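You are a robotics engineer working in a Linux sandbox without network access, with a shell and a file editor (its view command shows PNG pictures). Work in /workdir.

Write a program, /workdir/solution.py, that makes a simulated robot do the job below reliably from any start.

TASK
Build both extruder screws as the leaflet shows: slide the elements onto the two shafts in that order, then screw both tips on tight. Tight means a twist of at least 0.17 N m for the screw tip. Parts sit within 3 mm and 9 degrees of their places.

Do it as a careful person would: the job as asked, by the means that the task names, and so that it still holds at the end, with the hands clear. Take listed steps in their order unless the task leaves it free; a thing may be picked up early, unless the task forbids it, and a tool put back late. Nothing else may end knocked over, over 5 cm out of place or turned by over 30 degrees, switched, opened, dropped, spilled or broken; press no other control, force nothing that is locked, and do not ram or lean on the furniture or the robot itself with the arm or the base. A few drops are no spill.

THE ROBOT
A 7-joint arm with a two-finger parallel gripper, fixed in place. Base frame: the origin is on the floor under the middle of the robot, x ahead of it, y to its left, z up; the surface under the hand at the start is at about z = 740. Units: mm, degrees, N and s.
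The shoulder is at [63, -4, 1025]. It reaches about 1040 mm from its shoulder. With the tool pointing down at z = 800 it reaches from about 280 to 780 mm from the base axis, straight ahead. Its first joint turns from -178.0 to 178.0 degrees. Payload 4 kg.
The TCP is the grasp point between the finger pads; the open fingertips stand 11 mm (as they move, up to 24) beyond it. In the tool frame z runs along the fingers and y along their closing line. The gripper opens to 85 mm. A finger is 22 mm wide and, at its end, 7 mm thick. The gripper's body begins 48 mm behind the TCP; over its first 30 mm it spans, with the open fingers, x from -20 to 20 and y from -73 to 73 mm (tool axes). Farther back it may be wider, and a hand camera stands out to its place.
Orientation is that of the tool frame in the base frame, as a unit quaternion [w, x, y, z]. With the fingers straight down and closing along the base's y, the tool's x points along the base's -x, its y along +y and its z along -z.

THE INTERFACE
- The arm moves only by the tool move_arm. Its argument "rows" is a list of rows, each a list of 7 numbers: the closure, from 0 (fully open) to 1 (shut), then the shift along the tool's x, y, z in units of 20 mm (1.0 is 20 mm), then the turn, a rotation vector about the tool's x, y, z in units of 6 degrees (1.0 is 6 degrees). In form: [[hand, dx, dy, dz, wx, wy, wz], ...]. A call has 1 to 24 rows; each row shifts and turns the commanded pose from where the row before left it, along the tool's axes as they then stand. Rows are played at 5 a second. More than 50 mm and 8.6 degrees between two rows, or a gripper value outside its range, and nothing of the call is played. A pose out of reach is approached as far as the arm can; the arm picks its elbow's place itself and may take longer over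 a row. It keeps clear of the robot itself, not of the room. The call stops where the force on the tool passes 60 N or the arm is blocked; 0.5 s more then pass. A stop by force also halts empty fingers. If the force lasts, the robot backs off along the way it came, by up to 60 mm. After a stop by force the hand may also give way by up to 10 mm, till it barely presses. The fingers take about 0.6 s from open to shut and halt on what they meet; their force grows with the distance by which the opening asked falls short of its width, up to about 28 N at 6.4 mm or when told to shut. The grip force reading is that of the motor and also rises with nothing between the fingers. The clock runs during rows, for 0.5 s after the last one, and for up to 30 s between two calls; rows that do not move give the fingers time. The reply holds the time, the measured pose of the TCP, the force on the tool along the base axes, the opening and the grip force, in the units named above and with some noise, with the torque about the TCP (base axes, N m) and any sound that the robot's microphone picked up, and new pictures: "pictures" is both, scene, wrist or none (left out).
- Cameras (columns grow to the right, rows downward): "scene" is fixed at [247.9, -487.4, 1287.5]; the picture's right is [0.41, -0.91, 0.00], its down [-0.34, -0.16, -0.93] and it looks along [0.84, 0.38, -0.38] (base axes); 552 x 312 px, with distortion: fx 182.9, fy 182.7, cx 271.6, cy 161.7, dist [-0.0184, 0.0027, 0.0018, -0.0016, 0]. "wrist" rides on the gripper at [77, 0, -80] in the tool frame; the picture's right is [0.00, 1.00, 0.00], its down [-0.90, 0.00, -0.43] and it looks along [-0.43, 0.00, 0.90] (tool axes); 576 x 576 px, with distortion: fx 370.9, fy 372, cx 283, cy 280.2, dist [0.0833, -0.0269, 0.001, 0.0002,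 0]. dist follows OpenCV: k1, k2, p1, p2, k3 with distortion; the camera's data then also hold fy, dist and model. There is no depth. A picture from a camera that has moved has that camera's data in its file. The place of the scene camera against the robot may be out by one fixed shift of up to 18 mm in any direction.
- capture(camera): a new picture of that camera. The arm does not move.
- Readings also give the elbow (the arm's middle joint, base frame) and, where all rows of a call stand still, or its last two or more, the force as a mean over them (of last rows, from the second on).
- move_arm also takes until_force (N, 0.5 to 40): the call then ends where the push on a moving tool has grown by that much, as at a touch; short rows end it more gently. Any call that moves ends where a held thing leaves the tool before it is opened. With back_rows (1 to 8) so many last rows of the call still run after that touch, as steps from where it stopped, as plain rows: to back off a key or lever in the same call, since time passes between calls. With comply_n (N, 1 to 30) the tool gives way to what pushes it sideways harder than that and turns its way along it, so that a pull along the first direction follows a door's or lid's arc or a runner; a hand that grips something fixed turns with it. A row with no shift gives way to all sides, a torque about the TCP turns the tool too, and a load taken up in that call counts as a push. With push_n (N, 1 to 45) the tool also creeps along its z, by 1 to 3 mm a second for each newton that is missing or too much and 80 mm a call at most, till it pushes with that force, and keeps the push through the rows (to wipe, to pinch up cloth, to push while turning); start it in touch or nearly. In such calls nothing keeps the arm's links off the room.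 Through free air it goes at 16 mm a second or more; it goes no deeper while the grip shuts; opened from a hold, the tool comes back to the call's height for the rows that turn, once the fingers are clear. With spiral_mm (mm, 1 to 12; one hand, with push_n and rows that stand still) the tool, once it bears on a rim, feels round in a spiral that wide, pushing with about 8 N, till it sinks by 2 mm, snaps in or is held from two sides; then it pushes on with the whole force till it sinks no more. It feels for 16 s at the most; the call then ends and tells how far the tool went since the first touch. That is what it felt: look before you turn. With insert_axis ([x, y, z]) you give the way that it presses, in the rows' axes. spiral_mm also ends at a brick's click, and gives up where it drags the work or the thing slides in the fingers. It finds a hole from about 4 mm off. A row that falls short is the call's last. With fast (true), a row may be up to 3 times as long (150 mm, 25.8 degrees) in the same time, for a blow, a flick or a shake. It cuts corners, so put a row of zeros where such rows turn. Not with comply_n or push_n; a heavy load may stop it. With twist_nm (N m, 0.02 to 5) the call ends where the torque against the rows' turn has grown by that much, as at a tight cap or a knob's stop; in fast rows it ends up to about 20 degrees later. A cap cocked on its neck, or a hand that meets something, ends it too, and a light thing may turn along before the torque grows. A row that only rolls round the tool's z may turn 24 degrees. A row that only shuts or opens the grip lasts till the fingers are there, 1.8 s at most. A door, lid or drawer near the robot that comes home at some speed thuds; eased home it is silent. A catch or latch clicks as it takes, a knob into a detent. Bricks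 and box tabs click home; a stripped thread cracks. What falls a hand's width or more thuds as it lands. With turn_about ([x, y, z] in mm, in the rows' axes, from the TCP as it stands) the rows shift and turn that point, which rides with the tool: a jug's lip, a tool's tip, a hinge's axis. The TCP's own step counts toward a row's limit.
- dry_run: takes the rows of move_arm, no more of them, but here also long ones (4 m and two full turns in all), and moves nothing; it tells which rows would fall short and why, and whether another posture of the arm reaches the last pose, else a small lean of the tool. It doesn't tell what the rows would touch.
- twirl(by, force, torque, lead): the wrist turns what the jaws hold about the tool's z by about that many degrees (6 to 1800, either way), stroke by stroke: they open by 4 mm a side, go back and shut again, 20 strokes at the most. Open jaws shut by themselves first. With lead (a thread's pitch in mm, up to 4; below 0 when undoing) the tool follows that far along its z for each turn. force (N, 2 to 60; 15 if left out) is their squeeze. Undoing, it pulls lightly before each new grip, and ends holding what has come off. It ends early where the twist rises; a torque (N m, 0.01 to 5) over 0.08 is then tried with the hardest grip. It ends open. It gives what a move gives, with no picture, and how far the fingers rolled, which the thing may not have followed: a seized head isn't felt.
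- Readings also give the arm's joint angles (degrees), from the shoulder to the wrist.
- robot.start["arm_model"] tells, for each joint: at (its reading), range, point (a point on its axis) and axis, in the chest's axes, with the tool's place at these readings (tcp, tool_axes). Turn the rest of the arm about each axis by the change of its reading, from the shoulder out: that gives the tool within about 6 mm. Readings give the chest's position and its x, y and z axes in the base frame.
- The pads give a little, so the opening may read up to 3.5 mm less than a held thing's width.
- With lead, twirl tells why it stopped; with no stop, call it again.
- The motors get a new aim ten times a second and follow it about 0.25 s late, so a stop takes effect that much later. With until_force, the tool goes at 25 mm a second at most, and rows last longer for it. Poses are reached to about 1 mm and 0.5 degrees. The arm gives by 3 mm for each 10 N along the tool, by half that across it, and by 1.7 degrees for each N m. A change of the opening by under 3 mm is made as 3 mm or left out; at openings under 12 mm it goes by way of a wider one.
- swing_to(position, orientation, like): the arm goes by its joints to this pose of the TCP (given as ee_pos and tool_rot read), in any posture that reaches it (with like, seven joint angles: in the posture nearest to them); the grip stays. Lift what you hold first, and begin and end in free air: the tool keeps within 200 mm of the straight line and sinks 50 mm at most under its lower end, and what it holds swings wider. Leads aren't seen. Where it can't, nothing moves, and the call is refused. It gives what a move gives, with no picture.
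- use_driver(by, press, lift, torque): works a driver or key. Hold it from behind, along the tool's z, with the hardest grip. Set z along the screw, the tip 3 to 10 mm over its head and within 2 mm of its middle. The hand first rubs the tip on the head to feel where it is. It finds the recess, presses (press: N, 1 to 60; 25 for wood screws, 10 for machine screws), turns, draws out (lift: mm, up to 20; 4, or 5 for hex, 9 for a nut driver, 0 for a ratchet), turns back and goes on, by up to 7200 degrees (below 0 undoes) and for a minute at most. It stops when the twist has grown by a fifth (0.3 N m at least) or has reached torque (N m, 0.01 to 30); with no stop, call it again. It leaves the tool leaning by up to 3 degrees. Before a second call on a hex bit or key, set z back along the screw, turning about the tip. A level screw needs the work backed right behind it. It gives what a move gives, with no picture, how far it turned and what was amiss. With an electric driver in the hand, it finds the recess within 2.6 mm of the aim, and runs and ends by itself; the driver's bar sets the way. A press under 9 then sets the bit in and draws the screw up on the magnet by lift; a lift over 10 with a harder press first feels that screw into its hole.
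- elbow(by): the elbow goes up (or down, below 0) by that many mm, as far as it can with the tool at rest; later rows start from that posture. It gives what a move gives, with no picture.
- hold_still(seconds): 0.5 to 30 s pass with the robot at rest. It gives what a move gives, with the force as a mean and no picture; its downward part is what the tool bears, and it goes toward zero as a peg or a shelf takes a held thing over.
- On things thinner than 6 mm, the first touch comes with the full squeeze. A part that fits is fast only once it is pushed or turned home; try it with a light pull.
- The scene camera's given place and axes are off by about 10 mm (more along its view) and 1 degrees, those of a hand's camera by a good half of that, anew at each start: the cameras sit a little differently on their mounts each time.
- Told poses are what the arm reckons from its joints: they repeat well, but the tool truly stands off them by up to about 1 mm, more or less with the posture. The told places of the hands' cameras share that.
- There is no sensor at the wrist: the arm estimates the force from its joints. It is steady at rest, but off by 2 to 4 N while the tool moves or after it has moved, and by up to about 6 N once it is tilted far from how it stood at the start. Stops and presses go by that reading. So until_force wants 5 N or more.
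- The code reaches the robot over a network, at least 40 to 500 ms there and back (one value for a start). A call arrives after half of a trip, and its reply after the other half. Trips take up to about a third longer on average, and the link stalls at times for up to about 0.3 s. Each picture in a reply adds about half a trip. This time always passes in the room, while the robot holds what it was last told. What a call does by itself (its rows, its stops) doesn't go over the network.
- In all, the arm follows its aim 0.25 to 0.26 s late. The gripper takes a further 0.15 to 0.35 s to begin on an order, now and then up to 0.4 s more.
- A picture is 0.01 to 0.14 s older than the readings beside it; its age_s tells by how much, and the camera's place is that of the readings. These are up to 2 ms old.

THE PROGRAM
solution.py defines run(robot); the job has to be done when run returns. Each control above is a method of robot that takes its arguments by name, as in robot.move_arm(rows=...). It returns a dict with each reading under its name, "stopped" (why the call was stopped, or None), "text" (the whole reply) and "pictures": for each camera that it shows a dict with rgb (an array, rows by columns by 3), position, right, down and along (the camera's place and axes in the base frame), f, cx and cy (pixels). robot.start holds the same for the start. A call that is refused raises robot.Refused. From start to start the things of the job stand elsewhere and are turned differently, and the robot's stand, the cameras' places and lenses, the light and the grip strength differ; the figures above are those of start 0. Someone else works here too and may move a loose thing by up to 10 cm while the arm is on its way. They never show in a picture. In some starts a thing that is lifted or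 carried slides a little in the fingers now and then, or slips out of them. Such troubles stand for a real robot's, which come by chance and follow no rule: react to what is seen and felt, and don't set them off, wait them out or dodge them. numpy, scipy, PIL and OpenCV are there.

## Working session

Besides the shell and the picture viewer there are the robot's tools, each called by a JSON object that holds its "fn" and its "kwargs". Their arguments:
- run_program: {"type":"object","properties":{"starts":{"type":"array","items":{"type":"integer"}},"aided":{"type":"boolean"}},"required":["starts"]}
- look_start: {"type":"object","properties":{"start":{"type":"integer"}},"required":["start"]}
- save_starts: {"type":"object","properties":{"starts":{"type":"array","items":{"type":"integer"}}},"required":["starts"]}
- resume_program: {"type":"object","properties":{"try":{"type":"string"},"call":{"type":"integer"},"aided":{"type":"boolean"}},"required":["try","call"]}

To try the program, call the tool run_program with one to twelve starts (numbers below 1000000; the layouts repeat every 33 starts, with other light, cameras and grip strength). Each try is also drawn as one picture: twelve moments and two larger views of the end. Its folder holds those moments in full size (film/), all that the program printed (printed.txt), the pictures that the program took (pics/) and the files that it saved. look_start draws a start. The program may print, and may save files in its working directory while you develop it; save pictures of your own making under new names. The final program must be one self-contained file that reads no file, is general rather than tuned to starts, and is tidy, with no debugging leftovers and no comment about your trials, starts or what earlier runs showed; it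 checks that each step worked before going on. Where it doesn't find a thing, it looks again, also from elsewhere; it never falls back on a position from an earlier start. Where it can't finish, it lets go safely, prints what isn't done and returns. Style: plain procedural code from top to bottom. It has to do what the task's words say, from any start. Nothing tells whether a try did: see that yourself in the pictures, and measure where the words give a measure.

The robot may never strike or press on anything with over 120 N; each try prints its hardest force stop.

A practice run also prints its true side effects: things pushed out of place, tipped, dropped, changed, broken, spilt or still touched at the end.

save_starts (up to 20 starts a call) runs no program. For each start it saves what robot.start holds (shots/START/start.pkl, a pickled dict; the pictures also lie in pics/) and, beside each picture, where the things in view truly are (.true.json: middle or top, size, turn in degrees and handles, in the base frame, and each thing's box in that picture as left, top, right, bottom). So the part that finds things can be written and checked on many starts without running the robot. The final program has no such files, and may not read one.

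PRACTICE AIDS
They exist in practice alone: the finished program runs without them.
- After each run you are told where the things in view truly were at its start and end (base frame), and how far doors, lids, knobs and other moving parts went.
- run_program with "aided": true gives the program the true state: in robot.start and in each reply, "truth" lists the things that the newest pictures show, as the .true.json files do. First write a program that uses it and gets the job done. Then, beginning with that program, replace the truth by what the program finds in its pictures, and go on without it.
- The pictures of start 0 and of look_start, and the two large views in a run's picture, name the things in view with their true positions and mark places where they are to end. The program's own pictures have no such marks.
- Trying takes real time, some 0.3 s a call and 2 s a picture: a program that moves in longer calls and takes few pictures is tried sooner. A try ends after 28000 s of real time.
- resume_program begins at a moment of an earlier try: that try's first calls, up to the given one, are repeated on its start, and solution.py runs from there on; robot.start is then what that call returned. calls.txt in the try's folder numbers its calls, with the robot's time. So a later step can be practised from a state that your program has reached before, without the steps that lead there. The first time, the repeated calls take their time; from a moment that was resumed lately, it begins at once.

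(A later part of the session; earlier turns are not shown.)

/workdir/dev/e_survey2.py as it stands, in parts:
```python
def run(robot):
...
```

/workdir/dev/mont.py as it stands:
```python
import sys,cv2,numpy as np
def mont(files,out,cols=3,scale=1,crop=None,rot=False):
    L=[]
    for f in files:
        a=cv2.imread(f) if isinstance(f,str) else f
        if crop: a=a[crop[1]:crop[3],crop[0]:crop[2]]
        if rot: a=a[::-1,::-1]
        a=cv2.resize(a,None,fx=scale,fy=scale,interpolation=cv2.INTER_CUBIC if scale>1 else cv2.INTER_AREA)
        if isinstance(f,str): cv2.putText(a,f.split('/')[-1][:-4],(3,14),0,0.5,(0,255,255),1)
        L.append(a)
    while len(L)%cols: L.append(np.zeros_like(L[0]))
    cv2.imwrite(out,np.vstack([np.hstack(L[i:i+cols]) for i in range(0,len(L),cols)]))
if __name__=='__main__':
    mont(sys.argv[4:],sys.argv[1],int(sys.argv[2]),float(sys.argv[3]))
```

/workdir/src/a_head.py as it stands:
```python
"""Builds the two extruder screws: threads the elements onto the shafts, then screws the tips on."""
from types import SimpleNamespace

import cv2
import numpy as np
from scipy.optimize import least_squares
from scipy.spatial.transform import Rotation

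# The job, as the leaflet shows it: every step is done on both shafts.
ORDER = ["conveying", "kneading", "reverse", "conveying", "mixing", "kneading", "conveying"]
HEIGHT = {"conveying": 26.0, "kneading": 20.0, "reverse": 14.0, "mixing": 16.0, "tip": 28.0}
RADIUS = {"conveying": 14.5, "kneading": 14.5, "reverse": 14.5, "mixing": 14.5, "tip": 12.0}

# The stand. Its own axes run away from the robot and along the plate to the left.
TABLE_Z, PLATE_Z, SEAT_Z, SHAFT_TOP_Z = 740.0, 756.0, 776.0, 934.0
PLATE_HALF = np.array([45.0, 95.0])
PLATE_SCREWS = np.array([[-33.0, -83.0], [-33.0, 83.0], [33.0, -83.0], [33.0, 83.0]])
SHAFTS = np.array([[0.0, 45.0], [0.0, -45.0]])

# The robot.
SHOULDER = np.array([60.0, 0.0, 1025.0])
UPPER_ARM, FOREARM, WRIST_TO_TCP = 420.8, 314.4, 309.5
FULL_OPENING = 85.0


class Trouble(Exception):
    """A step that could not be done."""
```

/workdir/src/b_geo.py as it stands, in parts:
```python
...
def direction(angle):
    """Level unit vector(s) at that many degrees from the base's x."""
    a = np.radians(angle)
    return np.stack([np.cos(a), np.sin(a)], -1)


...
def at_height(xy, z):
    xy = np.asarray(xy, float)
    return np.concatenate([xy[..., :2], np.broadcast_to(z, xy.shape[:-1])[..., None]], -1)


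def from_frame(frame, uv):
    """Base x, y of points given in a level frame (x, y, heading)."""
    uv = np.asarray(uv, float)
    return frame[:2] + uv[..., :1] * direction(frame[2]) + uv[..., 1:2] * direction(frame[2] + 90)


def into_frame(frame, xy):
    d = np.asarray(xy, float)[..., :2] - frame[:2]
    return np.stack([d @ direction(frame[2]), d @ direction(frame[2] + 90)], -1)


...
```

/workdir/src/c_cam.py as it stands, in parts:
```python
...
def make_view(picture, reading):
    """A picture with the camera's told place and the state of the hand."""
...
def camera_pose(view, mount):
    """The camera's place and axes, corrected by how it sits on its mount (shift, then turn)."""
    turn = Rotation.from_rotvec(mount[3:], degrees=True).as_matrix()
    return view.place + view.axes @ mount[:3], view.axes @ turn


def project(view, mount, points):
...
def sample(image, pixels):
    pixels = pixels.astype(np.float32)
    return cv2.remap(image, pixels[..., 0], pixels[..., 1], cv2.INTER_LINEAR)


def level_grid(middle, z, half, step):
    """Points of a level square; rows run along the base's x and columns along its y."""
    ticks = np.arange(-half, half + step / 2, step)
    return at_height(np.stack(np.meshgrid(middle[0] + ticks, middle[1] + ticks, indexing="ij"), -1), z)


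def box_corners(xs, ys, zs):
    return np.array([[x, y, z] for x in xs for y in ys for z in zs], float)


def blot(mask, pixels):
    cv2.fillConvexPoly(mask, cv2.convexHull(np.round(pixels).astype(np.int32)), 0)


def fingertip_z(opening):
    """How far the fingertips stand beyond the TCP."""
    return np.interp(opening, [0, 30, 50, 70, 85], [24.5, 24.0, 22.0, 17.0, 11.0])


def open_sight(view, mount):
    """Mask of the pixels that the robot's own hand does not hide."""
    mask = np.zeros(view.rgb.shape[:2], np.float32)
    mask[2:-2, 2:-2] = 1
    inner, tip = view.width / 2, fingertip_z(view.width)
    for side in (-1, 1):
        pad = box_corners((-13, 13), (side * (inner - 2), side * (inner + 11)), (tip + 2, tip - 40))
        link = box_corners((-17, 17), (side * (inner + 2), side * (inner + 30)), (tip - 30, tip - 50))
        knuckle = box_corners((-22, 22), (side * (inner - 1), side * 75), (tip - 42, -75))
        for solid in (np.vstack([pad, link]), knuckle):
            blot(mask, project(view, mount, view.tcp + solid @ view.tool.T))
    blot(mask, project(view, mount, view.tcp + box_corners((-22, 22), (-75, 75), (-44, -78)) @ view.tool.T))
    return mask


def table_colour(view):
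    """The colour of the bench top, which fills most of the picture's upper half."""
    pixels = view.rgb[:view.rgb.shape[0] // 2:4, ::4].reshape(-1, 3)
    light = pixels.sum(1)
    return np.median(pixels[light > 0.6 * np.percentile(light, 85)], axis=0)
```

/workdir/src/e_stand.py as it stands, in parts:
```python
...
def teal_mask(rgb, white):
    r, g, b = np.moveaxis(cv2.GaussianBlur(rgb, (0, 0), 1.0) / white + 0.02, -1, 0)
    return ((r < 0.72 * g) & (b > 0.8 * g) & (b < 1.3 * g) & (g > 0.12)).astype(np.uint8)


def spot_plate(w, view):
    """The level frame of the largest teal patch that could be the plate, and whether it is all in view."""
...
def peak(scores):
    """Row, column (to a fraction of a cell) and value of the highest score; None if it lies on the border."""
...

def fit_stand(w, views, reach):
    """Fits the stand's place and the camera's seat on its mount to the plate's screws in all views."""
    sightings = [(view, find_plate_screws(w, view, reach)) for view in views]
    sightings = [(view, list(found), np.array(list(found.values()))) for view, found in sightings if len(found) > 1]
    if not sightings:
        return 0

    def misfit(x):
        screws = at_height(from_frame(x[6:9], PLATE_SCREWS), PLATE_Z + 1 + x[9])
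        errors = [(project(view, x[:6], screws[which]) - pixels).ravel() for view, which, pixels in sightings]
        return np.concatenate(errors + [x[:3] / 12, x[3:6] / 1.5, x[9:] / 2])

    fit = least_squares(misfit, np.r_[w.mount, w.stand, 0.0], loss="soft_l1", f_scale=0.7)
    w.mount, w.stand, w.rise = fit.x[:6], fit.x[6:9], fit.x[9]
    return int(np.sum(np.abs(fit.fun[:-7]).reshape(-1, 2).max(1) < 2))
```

```bash
cd /workdir; for d in runs/017*; do echo $d $(tail -2 $d/trace.txt | grep -o ' g[0-9.]*') $(tail -1 $d/trace.txt); grep -h "reach" $d/trace.txt | cut -c1-300; done
```

```text
runs/017_start10 g16.0 [4, 32, 36, 36] [5.4037e+02 1.0063e+02 1.0000e-02] [-0.88 4.24 12.87 0.09 0.4 0.04] 0.1
runs/017_start17 g35.5 [4, 34, 36, 37] [5.4032e+02 5.1960e+01 1.0000e-02] [ 1.52 1.73 -14.85 -0.43 -0.41 0.36] -0.3
runs/017_start20 g31.2 [4, 37, 37, 37] [ 5.4112e+02 -1.5400e+00 -7.0000e-02] [-1.51 -3.7 8.8 0.4 -1.17 0.35] -1.0
runs/017_start23 g23.6 [4, 35, 33, 33] [ 451.71 -381.85 -45. ] [ 3.73 5.72 -2.49 0.31 0.46 -0.06] -0.3
runs/017_start26 g26.2 [4, 37, 37, 37] [539.25 0.7 -0. ] [-1.87 2.27 -0.2 -0.18 -0.04 -0.29] 0.3
runs/017_start32 g19.5 26 move_arm t35.5 [650.1, -35.1, 974.7] F[-0.1, -0.5, 1.0] T[0.03, -0.13, -0.07] w0.0 g19.5 j[-21, 43, -11, 62, -18, 77, 98]
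runs/017_start4 g30.7 [4, 33, 34, 34] [ 5.9179e+02 1.5142e+02 -1.0000e-02] [ 1.71 5.5 -12.78 -0.43 0.23 -0.27] -0.3
runs/017_start9 g20.9 [4, 33, 35, 35] [ 6.406e+02 -5.061e+01 -1.000e-02] [-2.58 5.08 2.26 0.24 -0.36 0.03] 0.1
```

```bash
cd /workdir; head -8 runs/017_start32/trace.txt | cut -c1-200;  python3 dev/mont.py v.png 5 0.55 runs/017_start32/pics/*wrist.png
```

```text
1 swing_to t7.9 [576.8, 45.7, 1068.4] F[-2.4, -1.8, 0.1] T[0.34, -0.5, 0.05] w85.3 g0.1 j[7, 22, 3, 76, -1, 73, 1]   
2 move_arm t9.1 [576.7, 46.5, 1067.7] F[-2.0, -1.3, -0.1] T[0.32, -0.4, 0.03] w85.3 g0.1 j[7, 22, 3, 76, -1, 73, 1]   
3 VIEW 0 ['look_from_above', 'run', '<module>']
4 move_arm t10.8 [464.5, 48.2, 1066.6] F[0.1, -0.1, 0.2] T[0.06, -0.09, -0.09] w85.3 g0.1 j[8, 7, 1, 96, 0, 68, 0]   
5 VIEW 1 ['look_from_above', 'run', '<module>']
6 move_arm t13.0 [474.9, 281.0, 1067.0] F[-1.2, 0.2, -0.4] T[0.16, -0.33, -0.04] w85.3 g0.0 j[26, 20, -11, 79, 4, 72, -4]   
7 VIEW 2 ['look_from_above', 'run', '<module>']
8 move_arm t14.9 [611.2, 235.4, 1050.2] F[-1.1, -0.9, -1.2] T[0.11, -0.37, -0.13] w85.3 g0.0 j[18, 19, -7, 92, 4, 36, -3]   
```

View /workdir/v.png

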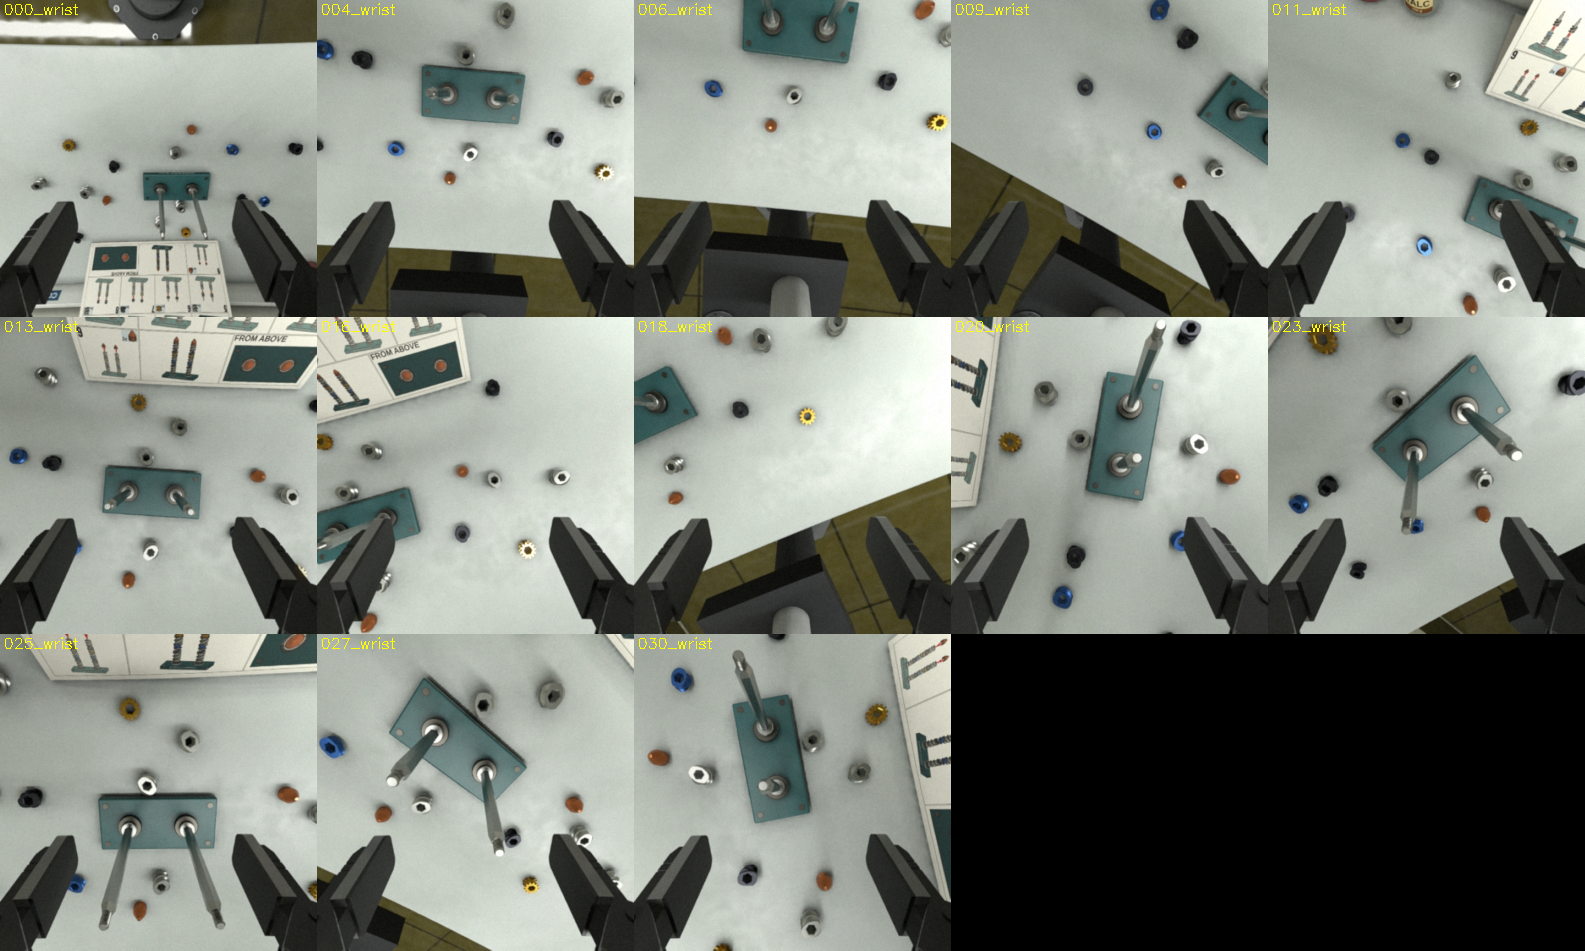

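```bash
cd /workdir; cat runs/017_start32/pics/004_wrist.json; cat > dev/ld.py <<'E'
import pickle,glob,sys,json,os
sys.path.insert(0,'/workdir/dev'); from mont import mont
import numpy as np
np.set_printoptions(suppress=True,linewidth=200)
def source(): return ''.join(open(f).read() for f in sorted(glob.glob('/workdir/src/[a-z]_*.py')))
exec(source())
def load(run,only=None):
    files=sorted(glob.glob(f'{run}/pics/*_wrist.png'),key=lambda f:int(os.path.basename(f).split('_')[0]))[1:]
    if os.path.exists(f'{run}/log.pkl'):
        L=pickle.load(open(f'{run}/log.pkl','rb')); out=[]
        files=files[-len(L):] if len(files)>len(L) else files
        for i,(d,f) in enumerate(zip(L,files)):
            v=SimpleNamespace(**d); v.file=f; v.index=i
            if only is None or only(v): v.rgb=cv2.imread(f)[...,::-1].astype(np.float32); out.append(v)
        return out
    s=int(run.split('start')[1]); d=pickle.load(open(f'/workdir/shots/{s}/start.pkl','rb')); v0=make_view(d['pictures']['wrist'],d)
    out=[]
    for f in files:
        j=json.load(open(f[:-3]+'json')); j['rgb']=cv2.imread(f)[...,::-1]
        v=make_view(j,d); v.tool=v.axes@v0.axes.T@v0.tool; v.tcp=v.place-v.tool@((v0.place-v0.tcp)@v0.tool); v.truth=None; out.append(v)
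    return out
def bgr(a,g=1): return (255*np.clip(a[...,::-1]/255,0,1)**g).astype(np.uint8).copy()
E
cat > dev/t6.py <<'E'
from ld import *
V=load('runs/017_start32')
w=SimpleNamespace(mount=np.zeros(6)); w.stand,wh=spot_plate(w,V[0]); print(w.stand,wh)
ims=[]
for v in V[:1]+V[7:]:
    for screw in from_frame(w.stand,PLATE_SCREWS):
        p=sample(v.rgb,project(v,w.mount,level_grid(screw,757,18,.4))); r=(p[...,0]-p[...,1])/(p.sum(-1)+10)
        ims+= [bgr(p),bgr(np.repeat((r[...,None]+.25)*900,3,-1))]
mont(ims,'v.png',8,1.5)
E
cd /workdir; PYTHONPATH=dev python3 dev/t6.py
```

```text
{"position": [639.0, 53.0, 1159.6], "right": [0.0867, -0.9962, -0.0004], "down": [-0.9575, -0.0835, 0.2762], "along": [-0.2752, -0.0236, -0.9611], "f": 370.9, "cx": 283.0, "cy": 280.2, "fy": 372.0, "dist": [0.0833, -0.0269, 0.001, 0.0002, 0], "model": "radial", "age_s": 0.038}Traceback (most recent call last):
  File "/workdir/dev/t6.py", line 1, in <module>
    from ld import *
  File "/workdir/dev/ld.py", line 2, in <module>
    sys.path.insert(0,'/workdir/dev'); from mont import mont
                                       ^^^^^^^^^^^^^^^^^^^^^
  File "/workdir/dev/mont.py", line 1, in <module>
    import sys,cv2,numpy as np
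ModuleNotFoundError: No module named 'cv2'
```

View /workdir/v.png

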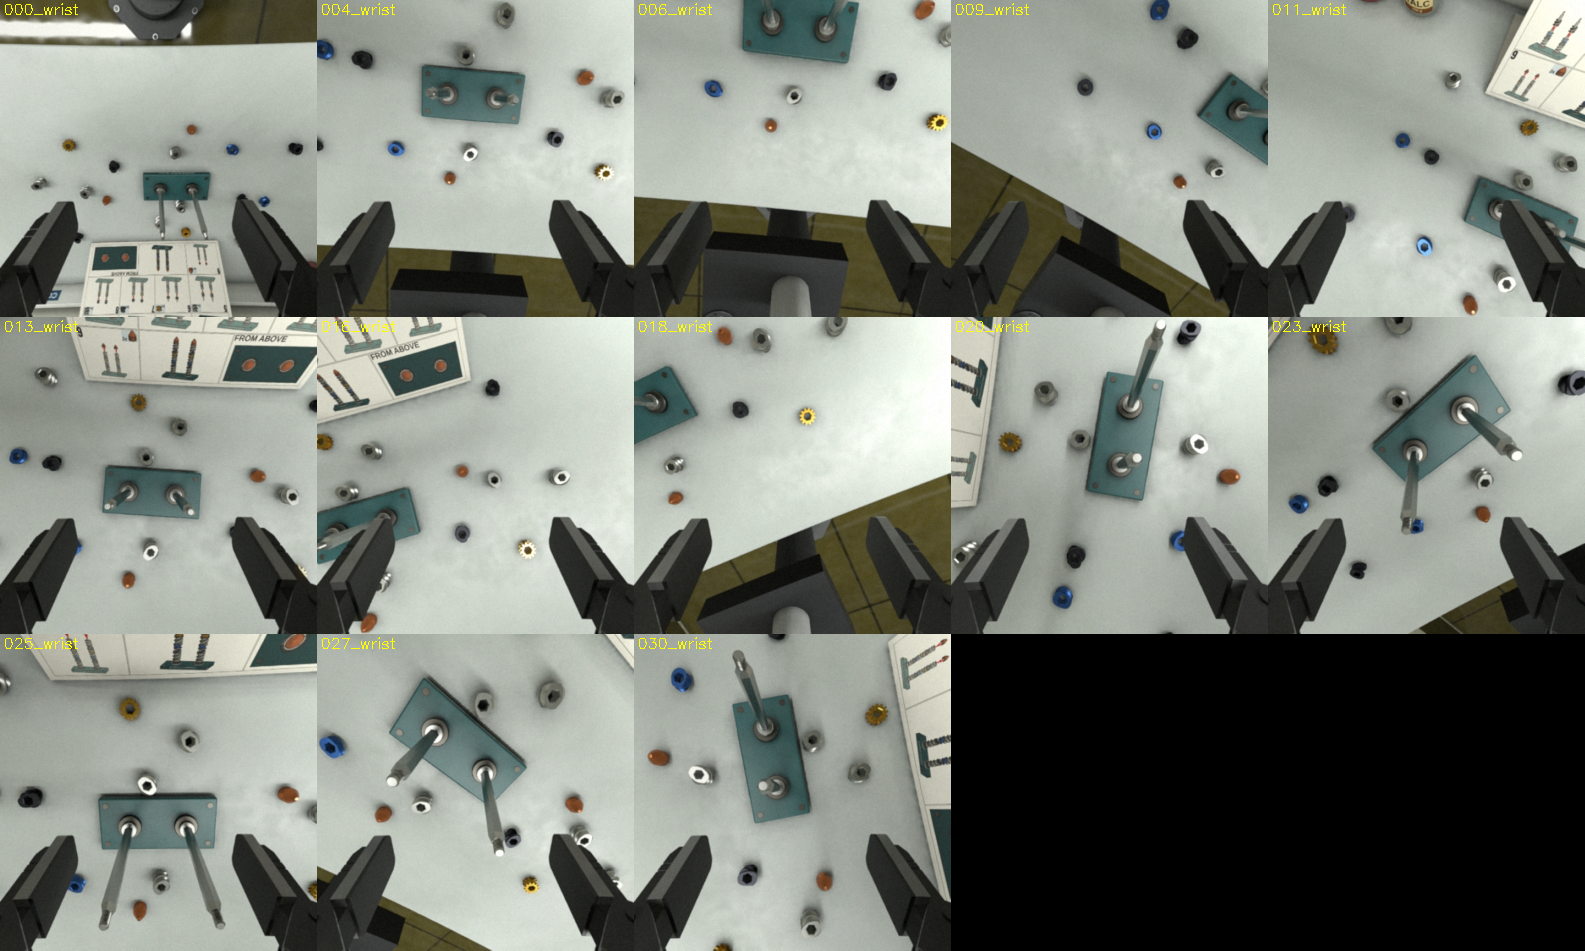

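```bash
cd /workdir; python3 dev/t6.py
```

```text
[667.43719482  54.09718323   0.        ] False
```

View /workdir/v.png

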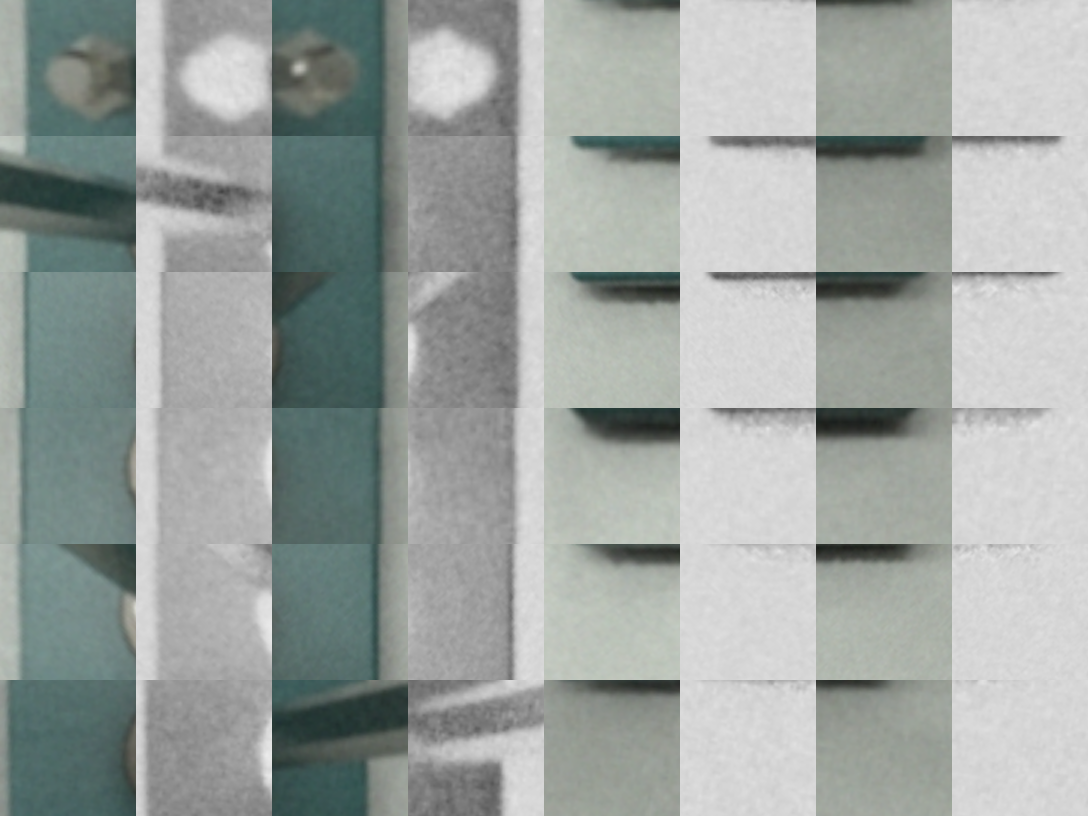

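```bash
cd /workdir; python3 - <<'E'
s=open('src/e_stand.py').read()
s=s.replace("(r < 0.72 * g) & (b > 0.8 * g) & (b < 1.3 * g) & (g > 0.12)","(r < 0.86 * g) & (b > 0.85 * g) & (b < 1.25 * g) & (g > 0.12)")
s=s.replace('''def fit_stand(w, views, reach):''','''def fingertip_corners(view):
    """The outer corners of the two fingertips on the camera's side, in the tool frame."""
    return np.array([[11.0, side * (view.width / 2 + 7.0), fingertip_z(view.width)] for side in (-1, 1)])


def find_fingertips(w, views, reach):
    """Pixels of the fingertips' corners, which stay put while the bench passes behind them."""
    view, step, found = views[-1], 0.2, []
    shade = np.percentile([v.rgb.sum(-1) for v in views], 60, axis=0).astype(np.float32)
    ticks = np.arange(-reach - 5, reach + 5 + step / 2, step)
    outward, beyond = np.meshgrid(ticks, ticks, indexing="ij")
    for corner in fingertip_corners(view):
        def pixels(a, b):
            offset = np.stack([0 * a, np.sign(corner[1]) * a, b], -1)
            return project(view, w.mount, view.tcp + (corner + offset) @ view.tool.T)
        patch = cv2.GaussianBlur(sample(shade, pixels(outward, beyond)), (0, 0), 1.5)
        side_edge, end_edge = np.gradient(patch)
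        side_edge = cv2.filter2D(side_edge, -1, np.r_[np.ones(22), np.zeros(29)][None])
        end_edge = cv2.filter2D(end_edge, -1, np.r_[np.ones(22), np.zeros(29)][:, None])
        best = peak(np.sqrt(np.maximum(side_edge, 0) * np.maximum(end_edge, 0))[25:-25, 25:-25])
        if best is None:
            return None
        found.append(pixels(*(best[0] * step - reach)))
    return np.array(found)


def fit_stand(w, views, reach):''')
open('src/e_stand.py','w').write(s)
E
cat > dev/t7.py <<'E'
from ld import *
ims=[]
for run in sorted(glob.glob('runs/01[67]_*')):
    V=load(run)
    w=SimpleNamespace(mount=np.zeros(6)); w.stand,wh=spot_plate(w,V[0]); s0=w.stand
    n=[fit_stand(w,V[:1],12),fit_stand(w,V,12),fit_stand(w,V,4),fit_stand(w,V,3)]
    px=find_fingertips(w,V,5); v=V[-1]
    C=fingertip_corners(v)
    r=least_squares(lambda x:(project(v,w.mount,v.tcp+(C+np.c_[[0,0],x.reshape(2,2)])@v.tool.T)-px).ravel(),np.zeros(4)).x
    print(run,wh,np.round(s0-w.stand),n,np.round(w.stand,1),np.round(w.mount,2),round(w.rise,1),'finger dy,dz',np.round(r,2))
    sh=np.percentile([x.rgb for x in V],60,axis=0)
    for p in px:
        a=cv2.getRectSubPix(sh.astype(np.float32),(61,61),tuple(map(float,p))); a=cv2.resize(bgr(a),None,fx=3,fy=3); cv2.circle(a,(91,91),1,(0,0,255),-1); ims.append(a)
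mont(ims,'v.png',8,1)
E
python3 dev/t7.py
```

```text
runs/016_start15 True [-0. -9. -0.] [4, 41, 40, 42] [690.7  -0.2   0. ] [-5.42 -2.22  1.7  -0.43 -0.59 -0.09] -0.3 finger dy,dz [ 0.69 -3.4  -0.26 -3.74]
runs/016_start2 True [1. 2. 1.] [4, 38, 38, 38] [591.1 -50.7   0. ] [ 4.02 -2.83  0.64 -0.37 -0.39  0.33] -1.2 finger dy,dz [ 1.21 -0.75  2.48 -0.71]
runs/017_start10 True [ 7.  4. -0.] [4, 32, 36, 36] [540.4 100.6   0. ] [-0.88  4.24 12.87  0.09  0.4   0.04] 0.1 finger dy,dz [ 0.79 -3.28  0.75 -3.2 ]
runs/017_start17 True [ 1.  0. -0.] [4, 34, 36, 37] [540.3  52.    0. ] [  1.52   1.73 -14.85  -0.43  -0.41   0.36] -0.3 finger dy,dz [-1.39 -1.34 -0.63 -1.44]
runs/017_start20 True [-3. -9.  1.] [4, 37, 37, 37] [541.1  -1.5  -0.1] [-1.51 -3.7   8.8   0.4  -1.17  0.35] -1.0 finger dy,dz [ 1.48 -3.18  0.14 -3.06]
runs/017_start23 True [8. 2. 0.] [4, 35, 33, 33] [ 451.7 -381.9  -45. ] [ 3.73  5.72 -2.49  0.31  0.46 -0.06] -0.3 finger dy,dz [ 0.85 -4.65 -0.74 -4.51]
runs/017_start26 True [ 5. -2.  0.] [4, 37, 37, 37] [539.2   0.7  -0. ] [-1.87  2.27 -0.2  -0.18 -0.04 -0.29] 0.3 finger dy,dz [-0.31 -3.02 -0.72 -3.28]
runs/017_start32 True [-1.  2. -0.] [4, 34, 35, 35] [638.7  51.8   0.1] [ 0.26 -0.12  2.26  0.35  0.24  0.43] 0.6 finger dy,dz [ 1.69 -4.47  0.49 -4.63]
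runs/017_start4 True [4. 4. 0.] [4, 33, 34, 34] [591.8 151.4  -0. ] [  1.71   5.5  -12.78  -0.43   0.23  -0.27] -0.3 finger dy,dz [-0.29 -0.14  1.33 -0.3 ]
runs/017_start9 True [ 3. -4.  0.] [4, 33, 35, 35] [640.6 -50.6  -0. ] [-2.58  5.08  2.26  0.24 -0.36  0.03] 0.1 finger dy,dz [ 1.31 -4.11  0.16 -4.27]
```

View /workdir/v.png

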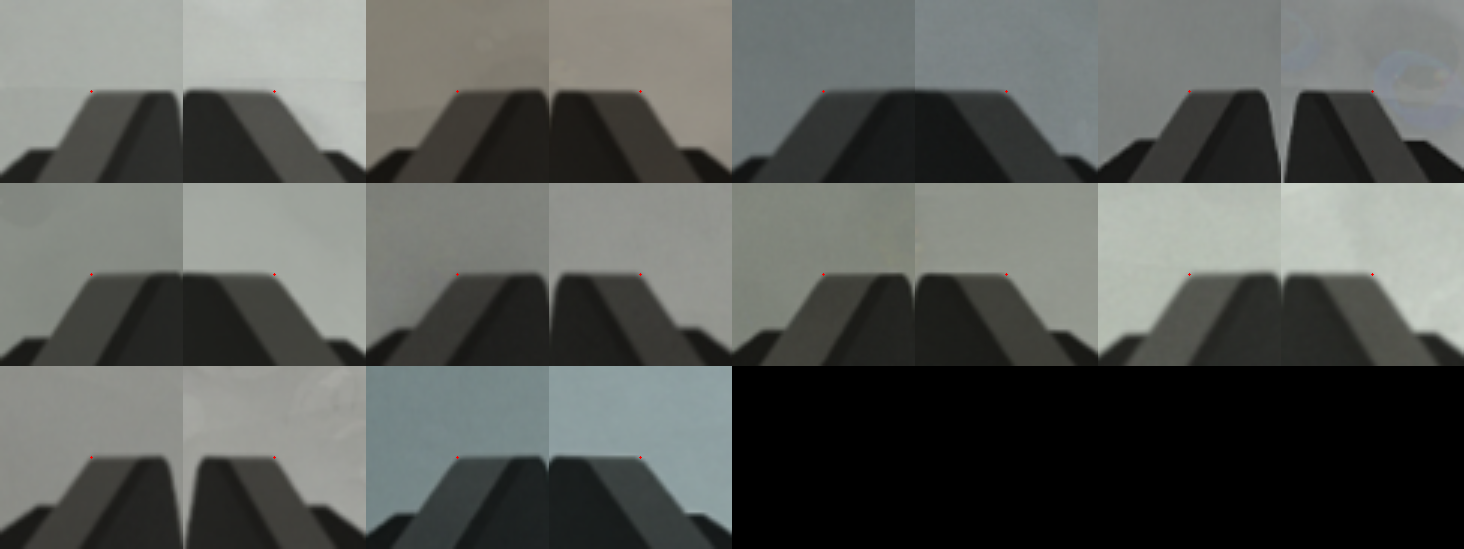

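```bash
cd /workdir; cat > dev/t8.py <<'E'
from ld import *
KIND={'conveying element':'conveying','kneading block':'kneading','reverse element':'reverse','mixing element':'mixing','screw tip':'tip'}
D=[]
for run in sorted(glob.glob('runs/01[67]_*')):
    V=load(run); s=int(run.split('start')[1])
    w=SimpleNamespace(mount=np.zeros(6)); w.stand,wh=spot_plate(w,V[0])
    n=[fit_stand(w,V[:1],12),fit_stand(w,V,12),fit_stand(w,V,4),fit_stand(w,V,3)]
    T={}
    for t in [t for c in('scene','wrist') for t in json.load(open(f'shots/{s}/pics/000_{c}.true.json'))['things']]+[t for v in V for t in v.truth or []]:
        if t['name'] in KIND: T[tuple(t['centre'][:2])]=(KIND[t['name']],np.array(t['centre'][:2]),t['yaw'])
    D.append((run,w.mount,w.stand,list(T.values()))); print(run,len(T))
pickle.dump(D,open('dev/sv.pkl','wb'))
C={k:[] for k in HEIGHT}
for run,mount,stand,T in D:
    for v in load(run):
        m=open_sight(v,mount); wh=table_colour(v)
        for k,xy,yaw in T:
            px=project(v,mount,level_grid(xy,740+HEIGHT[k]-3,30,1))
            if sample(m,px)[10:-10,10:-10].min()>.5: C[k].append(bgr(sample(v.rgb,px)/wh*170))
rng=np.random.default_rng(0)
mont([C[k][i] for k,n in zip(C,(104,52,52,52,52)) for i in rng.permutation(len(C[k]))[:n]],'v.png',26,1)
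E
python3 dev/t8.py
```

```text
runs/016_start15 16
runs/016_start2 16
runs/017_start10 16
runs/017_start17 16
runs/017_start20 16
runs/017_start23 16
runs/017_start26 16
runs/017_start32 16
runs/017_start4 16
runs/017_start9 16
```

View /workdir/v.png

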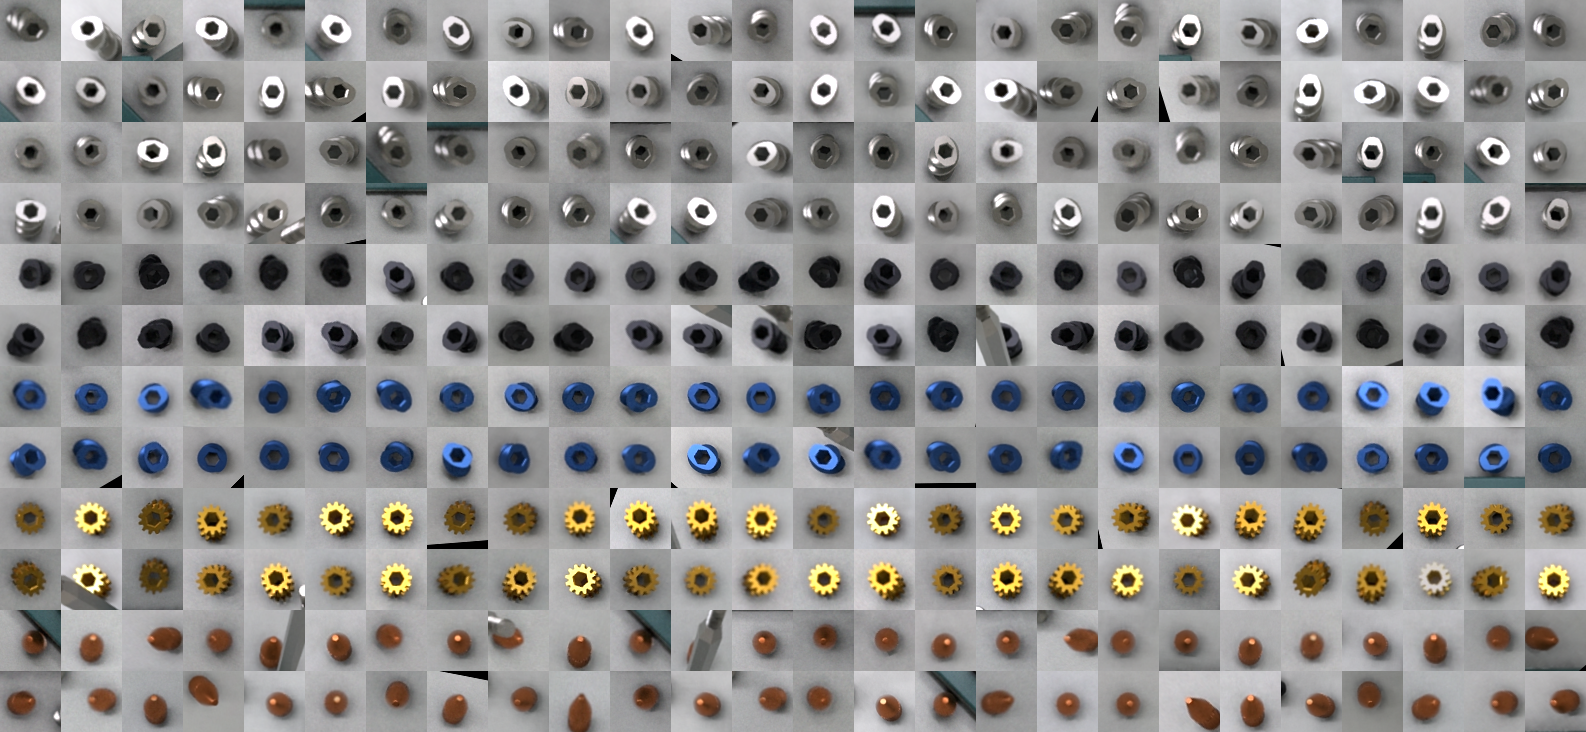

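```bash
cd /workdir; python3 - <<'E'
s=open('src/c_cam.py').read()
a=s.index("def fingertip_z"); b=s.index("def table_colour")
s=s[:a]+'''def fingertip_z(opening):
    """How far the fingertips stand beyond the TCP."""
    return np.interp(opening, [0, 30, 50, 70, 85], [24.5, 24.0, 22.0, 17.0, 11.0])


def finger_boxes(opening):
    """The two fingers as boxes (x, y and z ranges) in the tool frame."""
    inner, tip = opening / 2, fingertip_z(opening)
    knuckle = np.interp(opening, [0, 47, 85], [62, 67, 74])
    one = [((-11, 11), (inner, inner + 7.5), (tip - 38, tip)),
           ((-8, 8), (inner + 7.5, inner + 14), (tip - 38, tip - 9)),
           ((-19.5, 19.5), (inner - 2, inner + 16), (tip - 60, tip - 38)),
           ((-13.5, 13.5), (inner + 16, inner + 35), (tip - 60, tip - 40)),
           ((-13.5, 13.5), (20, knuckle), (-90, tip - 60))]
    return one + [(xs, (-ys[1], -ys[0]), zs) for xs, ys, zs in one]


def open_sight(view, mount, margin=3):
    """Mask of the pixels that the robot's own hand does not hide."""
    mask = np.ones(view.rgb.shape[:2], np.float32)
    for box in finger_boxes(view.width) + [((-20, 20), (-40, 40), (-78, -46))]:
        blot(mask, project(view, mount, view.tcp + box_corners(*box) @ view.tool.T))
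    return cv2.erode(mask, np.ones((2 * margin + 1,) * 2, np.uint8), borderValue=0)


'''+s[b:]
open('src/c_cam.py','w').write(s)
E
cat > src/f_parts.py <<'E'
# ---------------------------------------------------------------- the leaflet and the loose parts

def find_leaflet(w, views):
    """The level frame at the middle of the leaflet's foot, behind the stand; None if none shows."""
    us, vs = np.arange(100.0, 400.0), np.arange(-380.0, 381.0, 4.0)
    best = (0.0, None)
    shades = [np.log(v.rgb.sum(-1) + 10) for v in views]
    sights = [bench_sight(w, v) for v in views]
    for turn in np.arange(-12.0, 12.1, 1.0):
        frame = w.stand + [0, 0, turn]
        points = at_height(from_frame(frame, np.stack(np.meshgrid(us, vs, indexing="ij"), -1)), TABLE_Z)
        total, weight = 0.0, 0.01
        for view, shade, sight in zip(views, shades, sights):
            pixels = project(view, w.mount, points)
            seen = cv2.erode(sample(sight, pixels), np.ones((9, 1), np.uint8))
            total = total + seen * np.gradient(cv2.GaussianBlur(sample(shade, pixels), (3, 5), 1.0), axis=0)
            weight = weight + seen
        edge = np.clip(np.abs(total / weight) / 0.02, 0, 1)
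        line = cv2.blur(edge, (int(2 * LEAFLET_HALF / 4), 1), borderType=cv2.BORDER_CONSTANT)
        rows = np.flatnonzero(line.max(1) > 0.7)
        if len(rows):
            row = rows[0] + np.argmax(line[rows[0]:rows[0] + 4].max(1))
            foot = np.array([*from_frame(frame, [us[row], vs[np.argmax(line[row])]]), frame[2]])
            score = line[row].max() + (us[-1] - into_frame(w.stand, foot)[0]) / 100
            best = max(best, (score, foot), key=lambda pair: pair[0])
    return best[1]


def column_outline(middle, radius, low, high):
    ring = middle + radius * direction(np.arange(0, 360, 30))
    return np.vstack([at_height(ring, low), at_height(ring, high)])


def bench_sight(w, view):
    """Mask of the pixels that neither the hand, the stand nor the leaflet fills."""
    mask = open_sight(view, w.mount)
    plate = box_corners(*[(-half - 1, half + 1) for half in PLATE_HALF], (TABLE_Z, PLATE_Z))
    solids = [at_height(from_frame(w.stand, plate[:, :2]), plate[:, 2])]
    for shaft, top in zip(from_frame(w.stand, SHAFTS), w.stack_top):
        solids += [column_outline(shaft, 19, PLATE_Z, top), column_outline(shaft, 10, top, SHAFT_TOP_Z + 2)]
    if w.leaflet is not None:
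        sheet = np.array([[u, v * (LEAFLET_HALF + 6), z] for u, z in ((-4, TABLE_Z), (150, 1006)) for v in (-1, 1)])
        solids.append(at_height(from_frame(w.leaflet, sheet[:, :2]), sheet[:, 2]))
    for solid in solids:
        blot(mask, outline_in_view(view, w.mount, solid))
    return mask


def outline_in_view(view, mount, corners):
    """Pixels whose hull covers the part of a convex solid that lies in the camera's field."""
    share = np.linspace(0, 1, 25)[:, None, None, None]
    points = (corners[:, None] * share + corners[None] * (1 - share)).reshape(-1, 3)
    place, axes = camera_pose(view, mount)
    q = (points - place) @ axes
    inside = np.abs(q[:, :2]).max(1) < 1.3 * q[:, 2]
    return project(view, mount, points[inside]) if inside.any() else np.full((1, 2), -9.0)


def disc(inner, outer, step):
    rim = np.linalg.norm(level_grid((0, 0), 0, outer, step), axis=-1)
    kernel = ((rim >= inner) & (rim <= outer)).astype(np.float32)
    return kernel / kernel.sum()


def kind_by_colour(colours):
    """What a part is, from its pixels' colours relative to the bench's."""
    r, g, b = colours.T + 0.03
    warm = r > 1.3 * b
    if np.mean(b > 1.5 * r) > 0.3:
        return "reverse"
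    if warm.mean() > 0.15:
        return "mixing" if np.median(g[warm] / r[warm]) > 0.66 else "tip"
    return "kneading" if np.percentile(g, 65) < 0.52 else "conveying"


def spot_parts(w, view):
    """The parts that a view shows on the bench, and a test for places where it shows bare bench."""
    step, level = 1.5, TABLE_Z + 13
    place, axes = camera_pose(view, w.mount)
    height = place[2] - level
    grid = level_grid(place, level, step * round(0.85 * height / step), step)
    pixels = project(view, w.mount, grid)
    seen = (sample(bench_sight(w, view), pixels) > 0.99) & (np.linalg.norm(grid - place, axis=-1) < 1.35 * height)
    rgb = sample(cv2.GaussianBlur(view.rgb, (0, 0), max(0.6, 220 / height)), pixels)
    white = table_colour(view)
    filled = np.where(seen[..., None], rgb, white)
    ground = cv2.resize(cv2.medianBlur(filled[::2, ::2].astype(np.uint8), 27), rgb.shape[1::-1]).astype(np.float32)
    tint = np.log((ground + 2) / white)
    bench = (np.ptp(tint, axis=-1) < 0.15) & (tint.mean(-1) > -0.6)
    relative = (rgb + 2) / (ground + 2)
    shade = np.log(relative.mean(-1))
    slope = np.hypot(*np.gradient(np.log(rgb.mean(-1) + 8))) / step
    busy = (slope > 0.035) | (np.abs(shade) > 0.33) | (np.ptp(np.log(relative), axis=-1) > 0.25) | ~bench
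    busy = cv2.morphologyEx((busy & seen).astype(np.float32), cv2.MORPH_CLOSE, (disc(0, 3, step) > 0).astype(np.uint8))

    def share(inner, outer):
        kernel = disc(inner, outer, step)
        visible = cv2.filter2D(seen.astype(np.float32), -1, kernel, borderType=cv2.BORDER_CONSTANT)
        return cv2.filter2D(busy * seen, -1, kernel, borderType=cv2.BORDER_CONSTANT) / (visible + 1e-3), visible

    (core, core_seen), (body, body_seen), (around, around_seen) = share(0, 10.5), share(0, 18), share(25.5, 33)
    score = (core + body - around) * (core_seen > 0.9) * (around_seen > 0.3)
    tops = (score == cv2.dilate(score, np.ones((23, 23), np.uint8))) & (core > 0.75) & (around < 0.35)
    parts = []
    for i, j in zip(*np.nonzero(tops & (score > 0) & (body_seen > 0.7))):
        near = (np.linalg.norm(grid - grid[i, j], axis=-1) < 12) & seen
        if all(np.linalg.norm(grid[i, j, :2] - p.xy) > 20 for p in parts):
            kind = kind_by_colour(relative[near])
            slant = (grid[i, j, :2] - place[:2]) / height
            xy = grid[i, j, :2] - slant * (TABLE_Z + min(HEIGHT[kind], 22) / 2 - level)
            doubt = 1 + 5 * np.linalg.norm(slant) + 12 * (1 - body_seen[i, j]) + height / 200
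            parts.append(SimpleNamespace(kind=kind, xy=xy, doubt=doubt))

    def is_bare(xy):
        i, j = np.round((xy - grid[0, 0, :2]) / step).astype(int)
        return 0 <= min(i, j) and max(i, j) < len(grid) and core_seen[i, j] > 0.8 and core[i, j] < 0.3

    return parts, is_bare


E
sed -i 's/^SHAFTS = .*/&\nLEAFLET_HALF = 198.0/' src/a_head.py
cat > dev/t9.py <<'E'
from ld import *
import time
D=pickle.load(open('dev/sv.pkl','rb'))
FP=[];FN=[];WK=[];E=[];N=0
for run,mount,stand,T in D:
    V=load(run); w=SimpleNamespace(mount=mount,stand=stand,stack_top=[776,776],leaflet=None)
    t0=time.time(); w.leaflet=find_leaflet(w,V); t1=time.time()
    tr=[t for v in V for t in v.truth or [] if t['name']=='leaflet']
    print(run,'leaflet',np.round(into_frame(stand,w.leaflet)),round(w.leaflet[2]-stand[2]),[(np.round(into_frame(w.leaflet,t['centre'])),t['yaw']+90-round(stand[2]),t['size']) for t in tr[:1]],round(t1-t0,1),end=' ')
    hits=np.zeros(16,int)
    for v in V:
        P,bare=spot_parts(w,v); m=bench_sight(w,v)
        crop=lambda xy:bgr(sample(v.rgb*(.6+.4*m[...,None]),project(v,mount,level_grid(xy,753,45,1))))
        for p in P:
            d=[np.linalg.norm(p.xy-t[1]) for t in T]; k=int(np.argmin(d))
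            if d[k]>15: FP.append(crop(p.xy))
            else:
                hits[k]+=1; E.append((d[k],p.doubt))
                if T[k][0]!=p.kind: WK.append(crop(p.xy)); print('[%s as %s]'%(T[k][0],p.kind),end='')
        cp=camera_pose(v,mount)[0]
        for k,xy,yaw in T:
            if bare(xy): print('BARE',k,end=' ')
            if sample(m,project(v,mount,level_grid(xy,753,12,2))).min()>.5 and np.linalg.norm(xy-cp[:2])<.7*(cp[2]-753):
                N+=1
                if not any(np.linalg.norm(p.xy-xy)<15 for p in P): FN.append(crop(xy))
    print('minhits',np.sort(hits)[:3],round((time.time()-t1)/len(V),2))
E=np.array(E); print(N,len(FP),len(FN),len(WK))
for lo,hi in((0,4),(4,5),(5,6),(6,7),(7,20)):
    e=E[(E[:,1]>lo)&(E[:,1]<=hi),0]; print(lo,hi,len(e),np.round(np.percentile(e,[50,90,100]),1))
Z=[np.full((91,91,3),(0,0,255),np.uint8)]
mont(FP[:40]+Z+FN[:50]+Z+WK[:30],'v.png',16,1)
E
python3 dev/t9.py
```

```text
runs/016_start15 leaflet [200. -35.] -3 [] 1.3 minhits [2 4 5] 0.24
runs/016_start2 leaflet [209. -58.] 5 [] 1.2 [conveying as kneading]minhits [1 2 2] 0.23
runs/017_start10 leaflet [215.  40.] 1 [] 1.2 minhits [1 1 2] 0.22
runs/017_start17 leaflet [193. -54.] 3 [(array([98., 13.]), 3.0, [420.0, 193.0, 265.0])] 1.2 [kneading as conveying][kneading as conveying]minhits [1 1 2] 0.25
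runs/017_start20 leaflet [223. -60.] 0 [(array([98., -4.]), -1.0, [420.0, 193.0, 265.0])] 1.1 minhits [1 2 4] 0.22
runs/017_start23 leaflet [208. -84.] -1 [] 1.1 minhits [1 3 4] 0.23
runs/017_start26 leaflet [211.  19.] 2 [] 1.1 minhits [1 2 5] 0.28
runs/017_start32 leaflet [214. -72.] 1 [] 1.2 [tip as mixing][kneading as conveying]minhits [1 2 2] 0.21
runs/017_start4 leaflet [189. -19.] -1 [] 1.2 minhits [1 2 3] 0.22
runs/017_start9 leaflet [213. -33.] 3 [] 1.1 minhits [1 1 3] 0.22
811 71 0 5
0 4 123 [3.9 6.7 9.4]
4 5 311 [3.5 5.7 8.6]
5 6 319 [3.8 6.  8.1]
6 7 186 [ 3.8  7.4 14.6]
7 20 139 [ 7.3 12.5 14. ]
```

View /workdir/v.png

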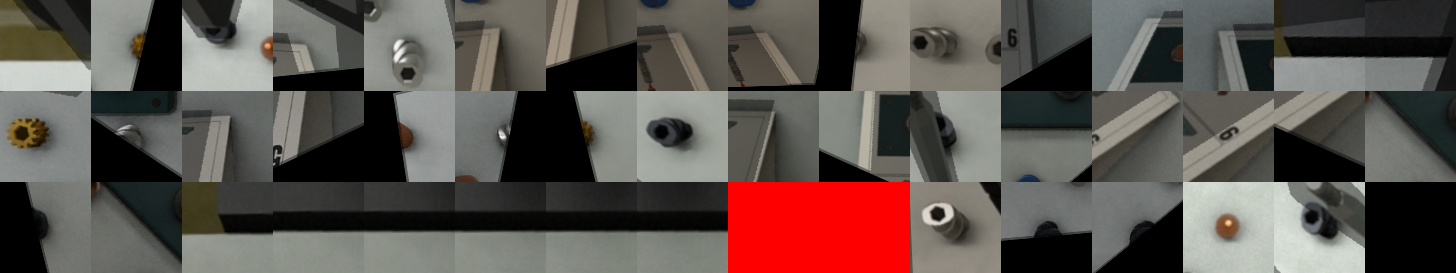

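```bash
cd /workdir; sed -i 's/^LEAFLET_HALF = .*/LEAFLET_HALF = 210.0/' src/a_head.py; sed -i 's/(150, 1006)/(185, 1006)/' src/f_parts.py; cat > dev/t10.py <<'E'
from ld import *
import inspect
exec(source().replace("    parts = []\n    for i, j in zip","    DBG.append((rgb,busy,seen,score,tops,slope))\n    parts = []\n    for i, j in zip"))
D=pickle.load(open('dev/sv.pkl','rb')); DBG=[]; ims=[]
for k,i in((0,1),(1,7),(7,0)):
    run,mount,stand,T=D[k]
    V=load(run); w=SimpleNamespace(mount=mount,stand=stand,stack_top=[776,776],leaflet=None); w.leaflet=find_leaflet(w,V)
    spot_parts(w,V[i]); rgb,busy,seen,score,tops,slope=DBG[-1]
    a=bgr(rgb*(.5+.5*seen[...,None])); b=bgr(np.stack([busy*255,busy*255,score*100],-1))
    for y,x in zip(*np.nonzero(tops&(score>0))): cv2.circle(a,(int(x),int(y)),2,(0,0,255),-1)
    ims+=[cv2.resize(x,(520,520)) for x in(a,b,bgr(np.repeat(slope[...,None]*2000,3,-1)))]
mont(ims,'v.png',3,1)
E
python3 dev/t10.py
```

```text
(no output)
```

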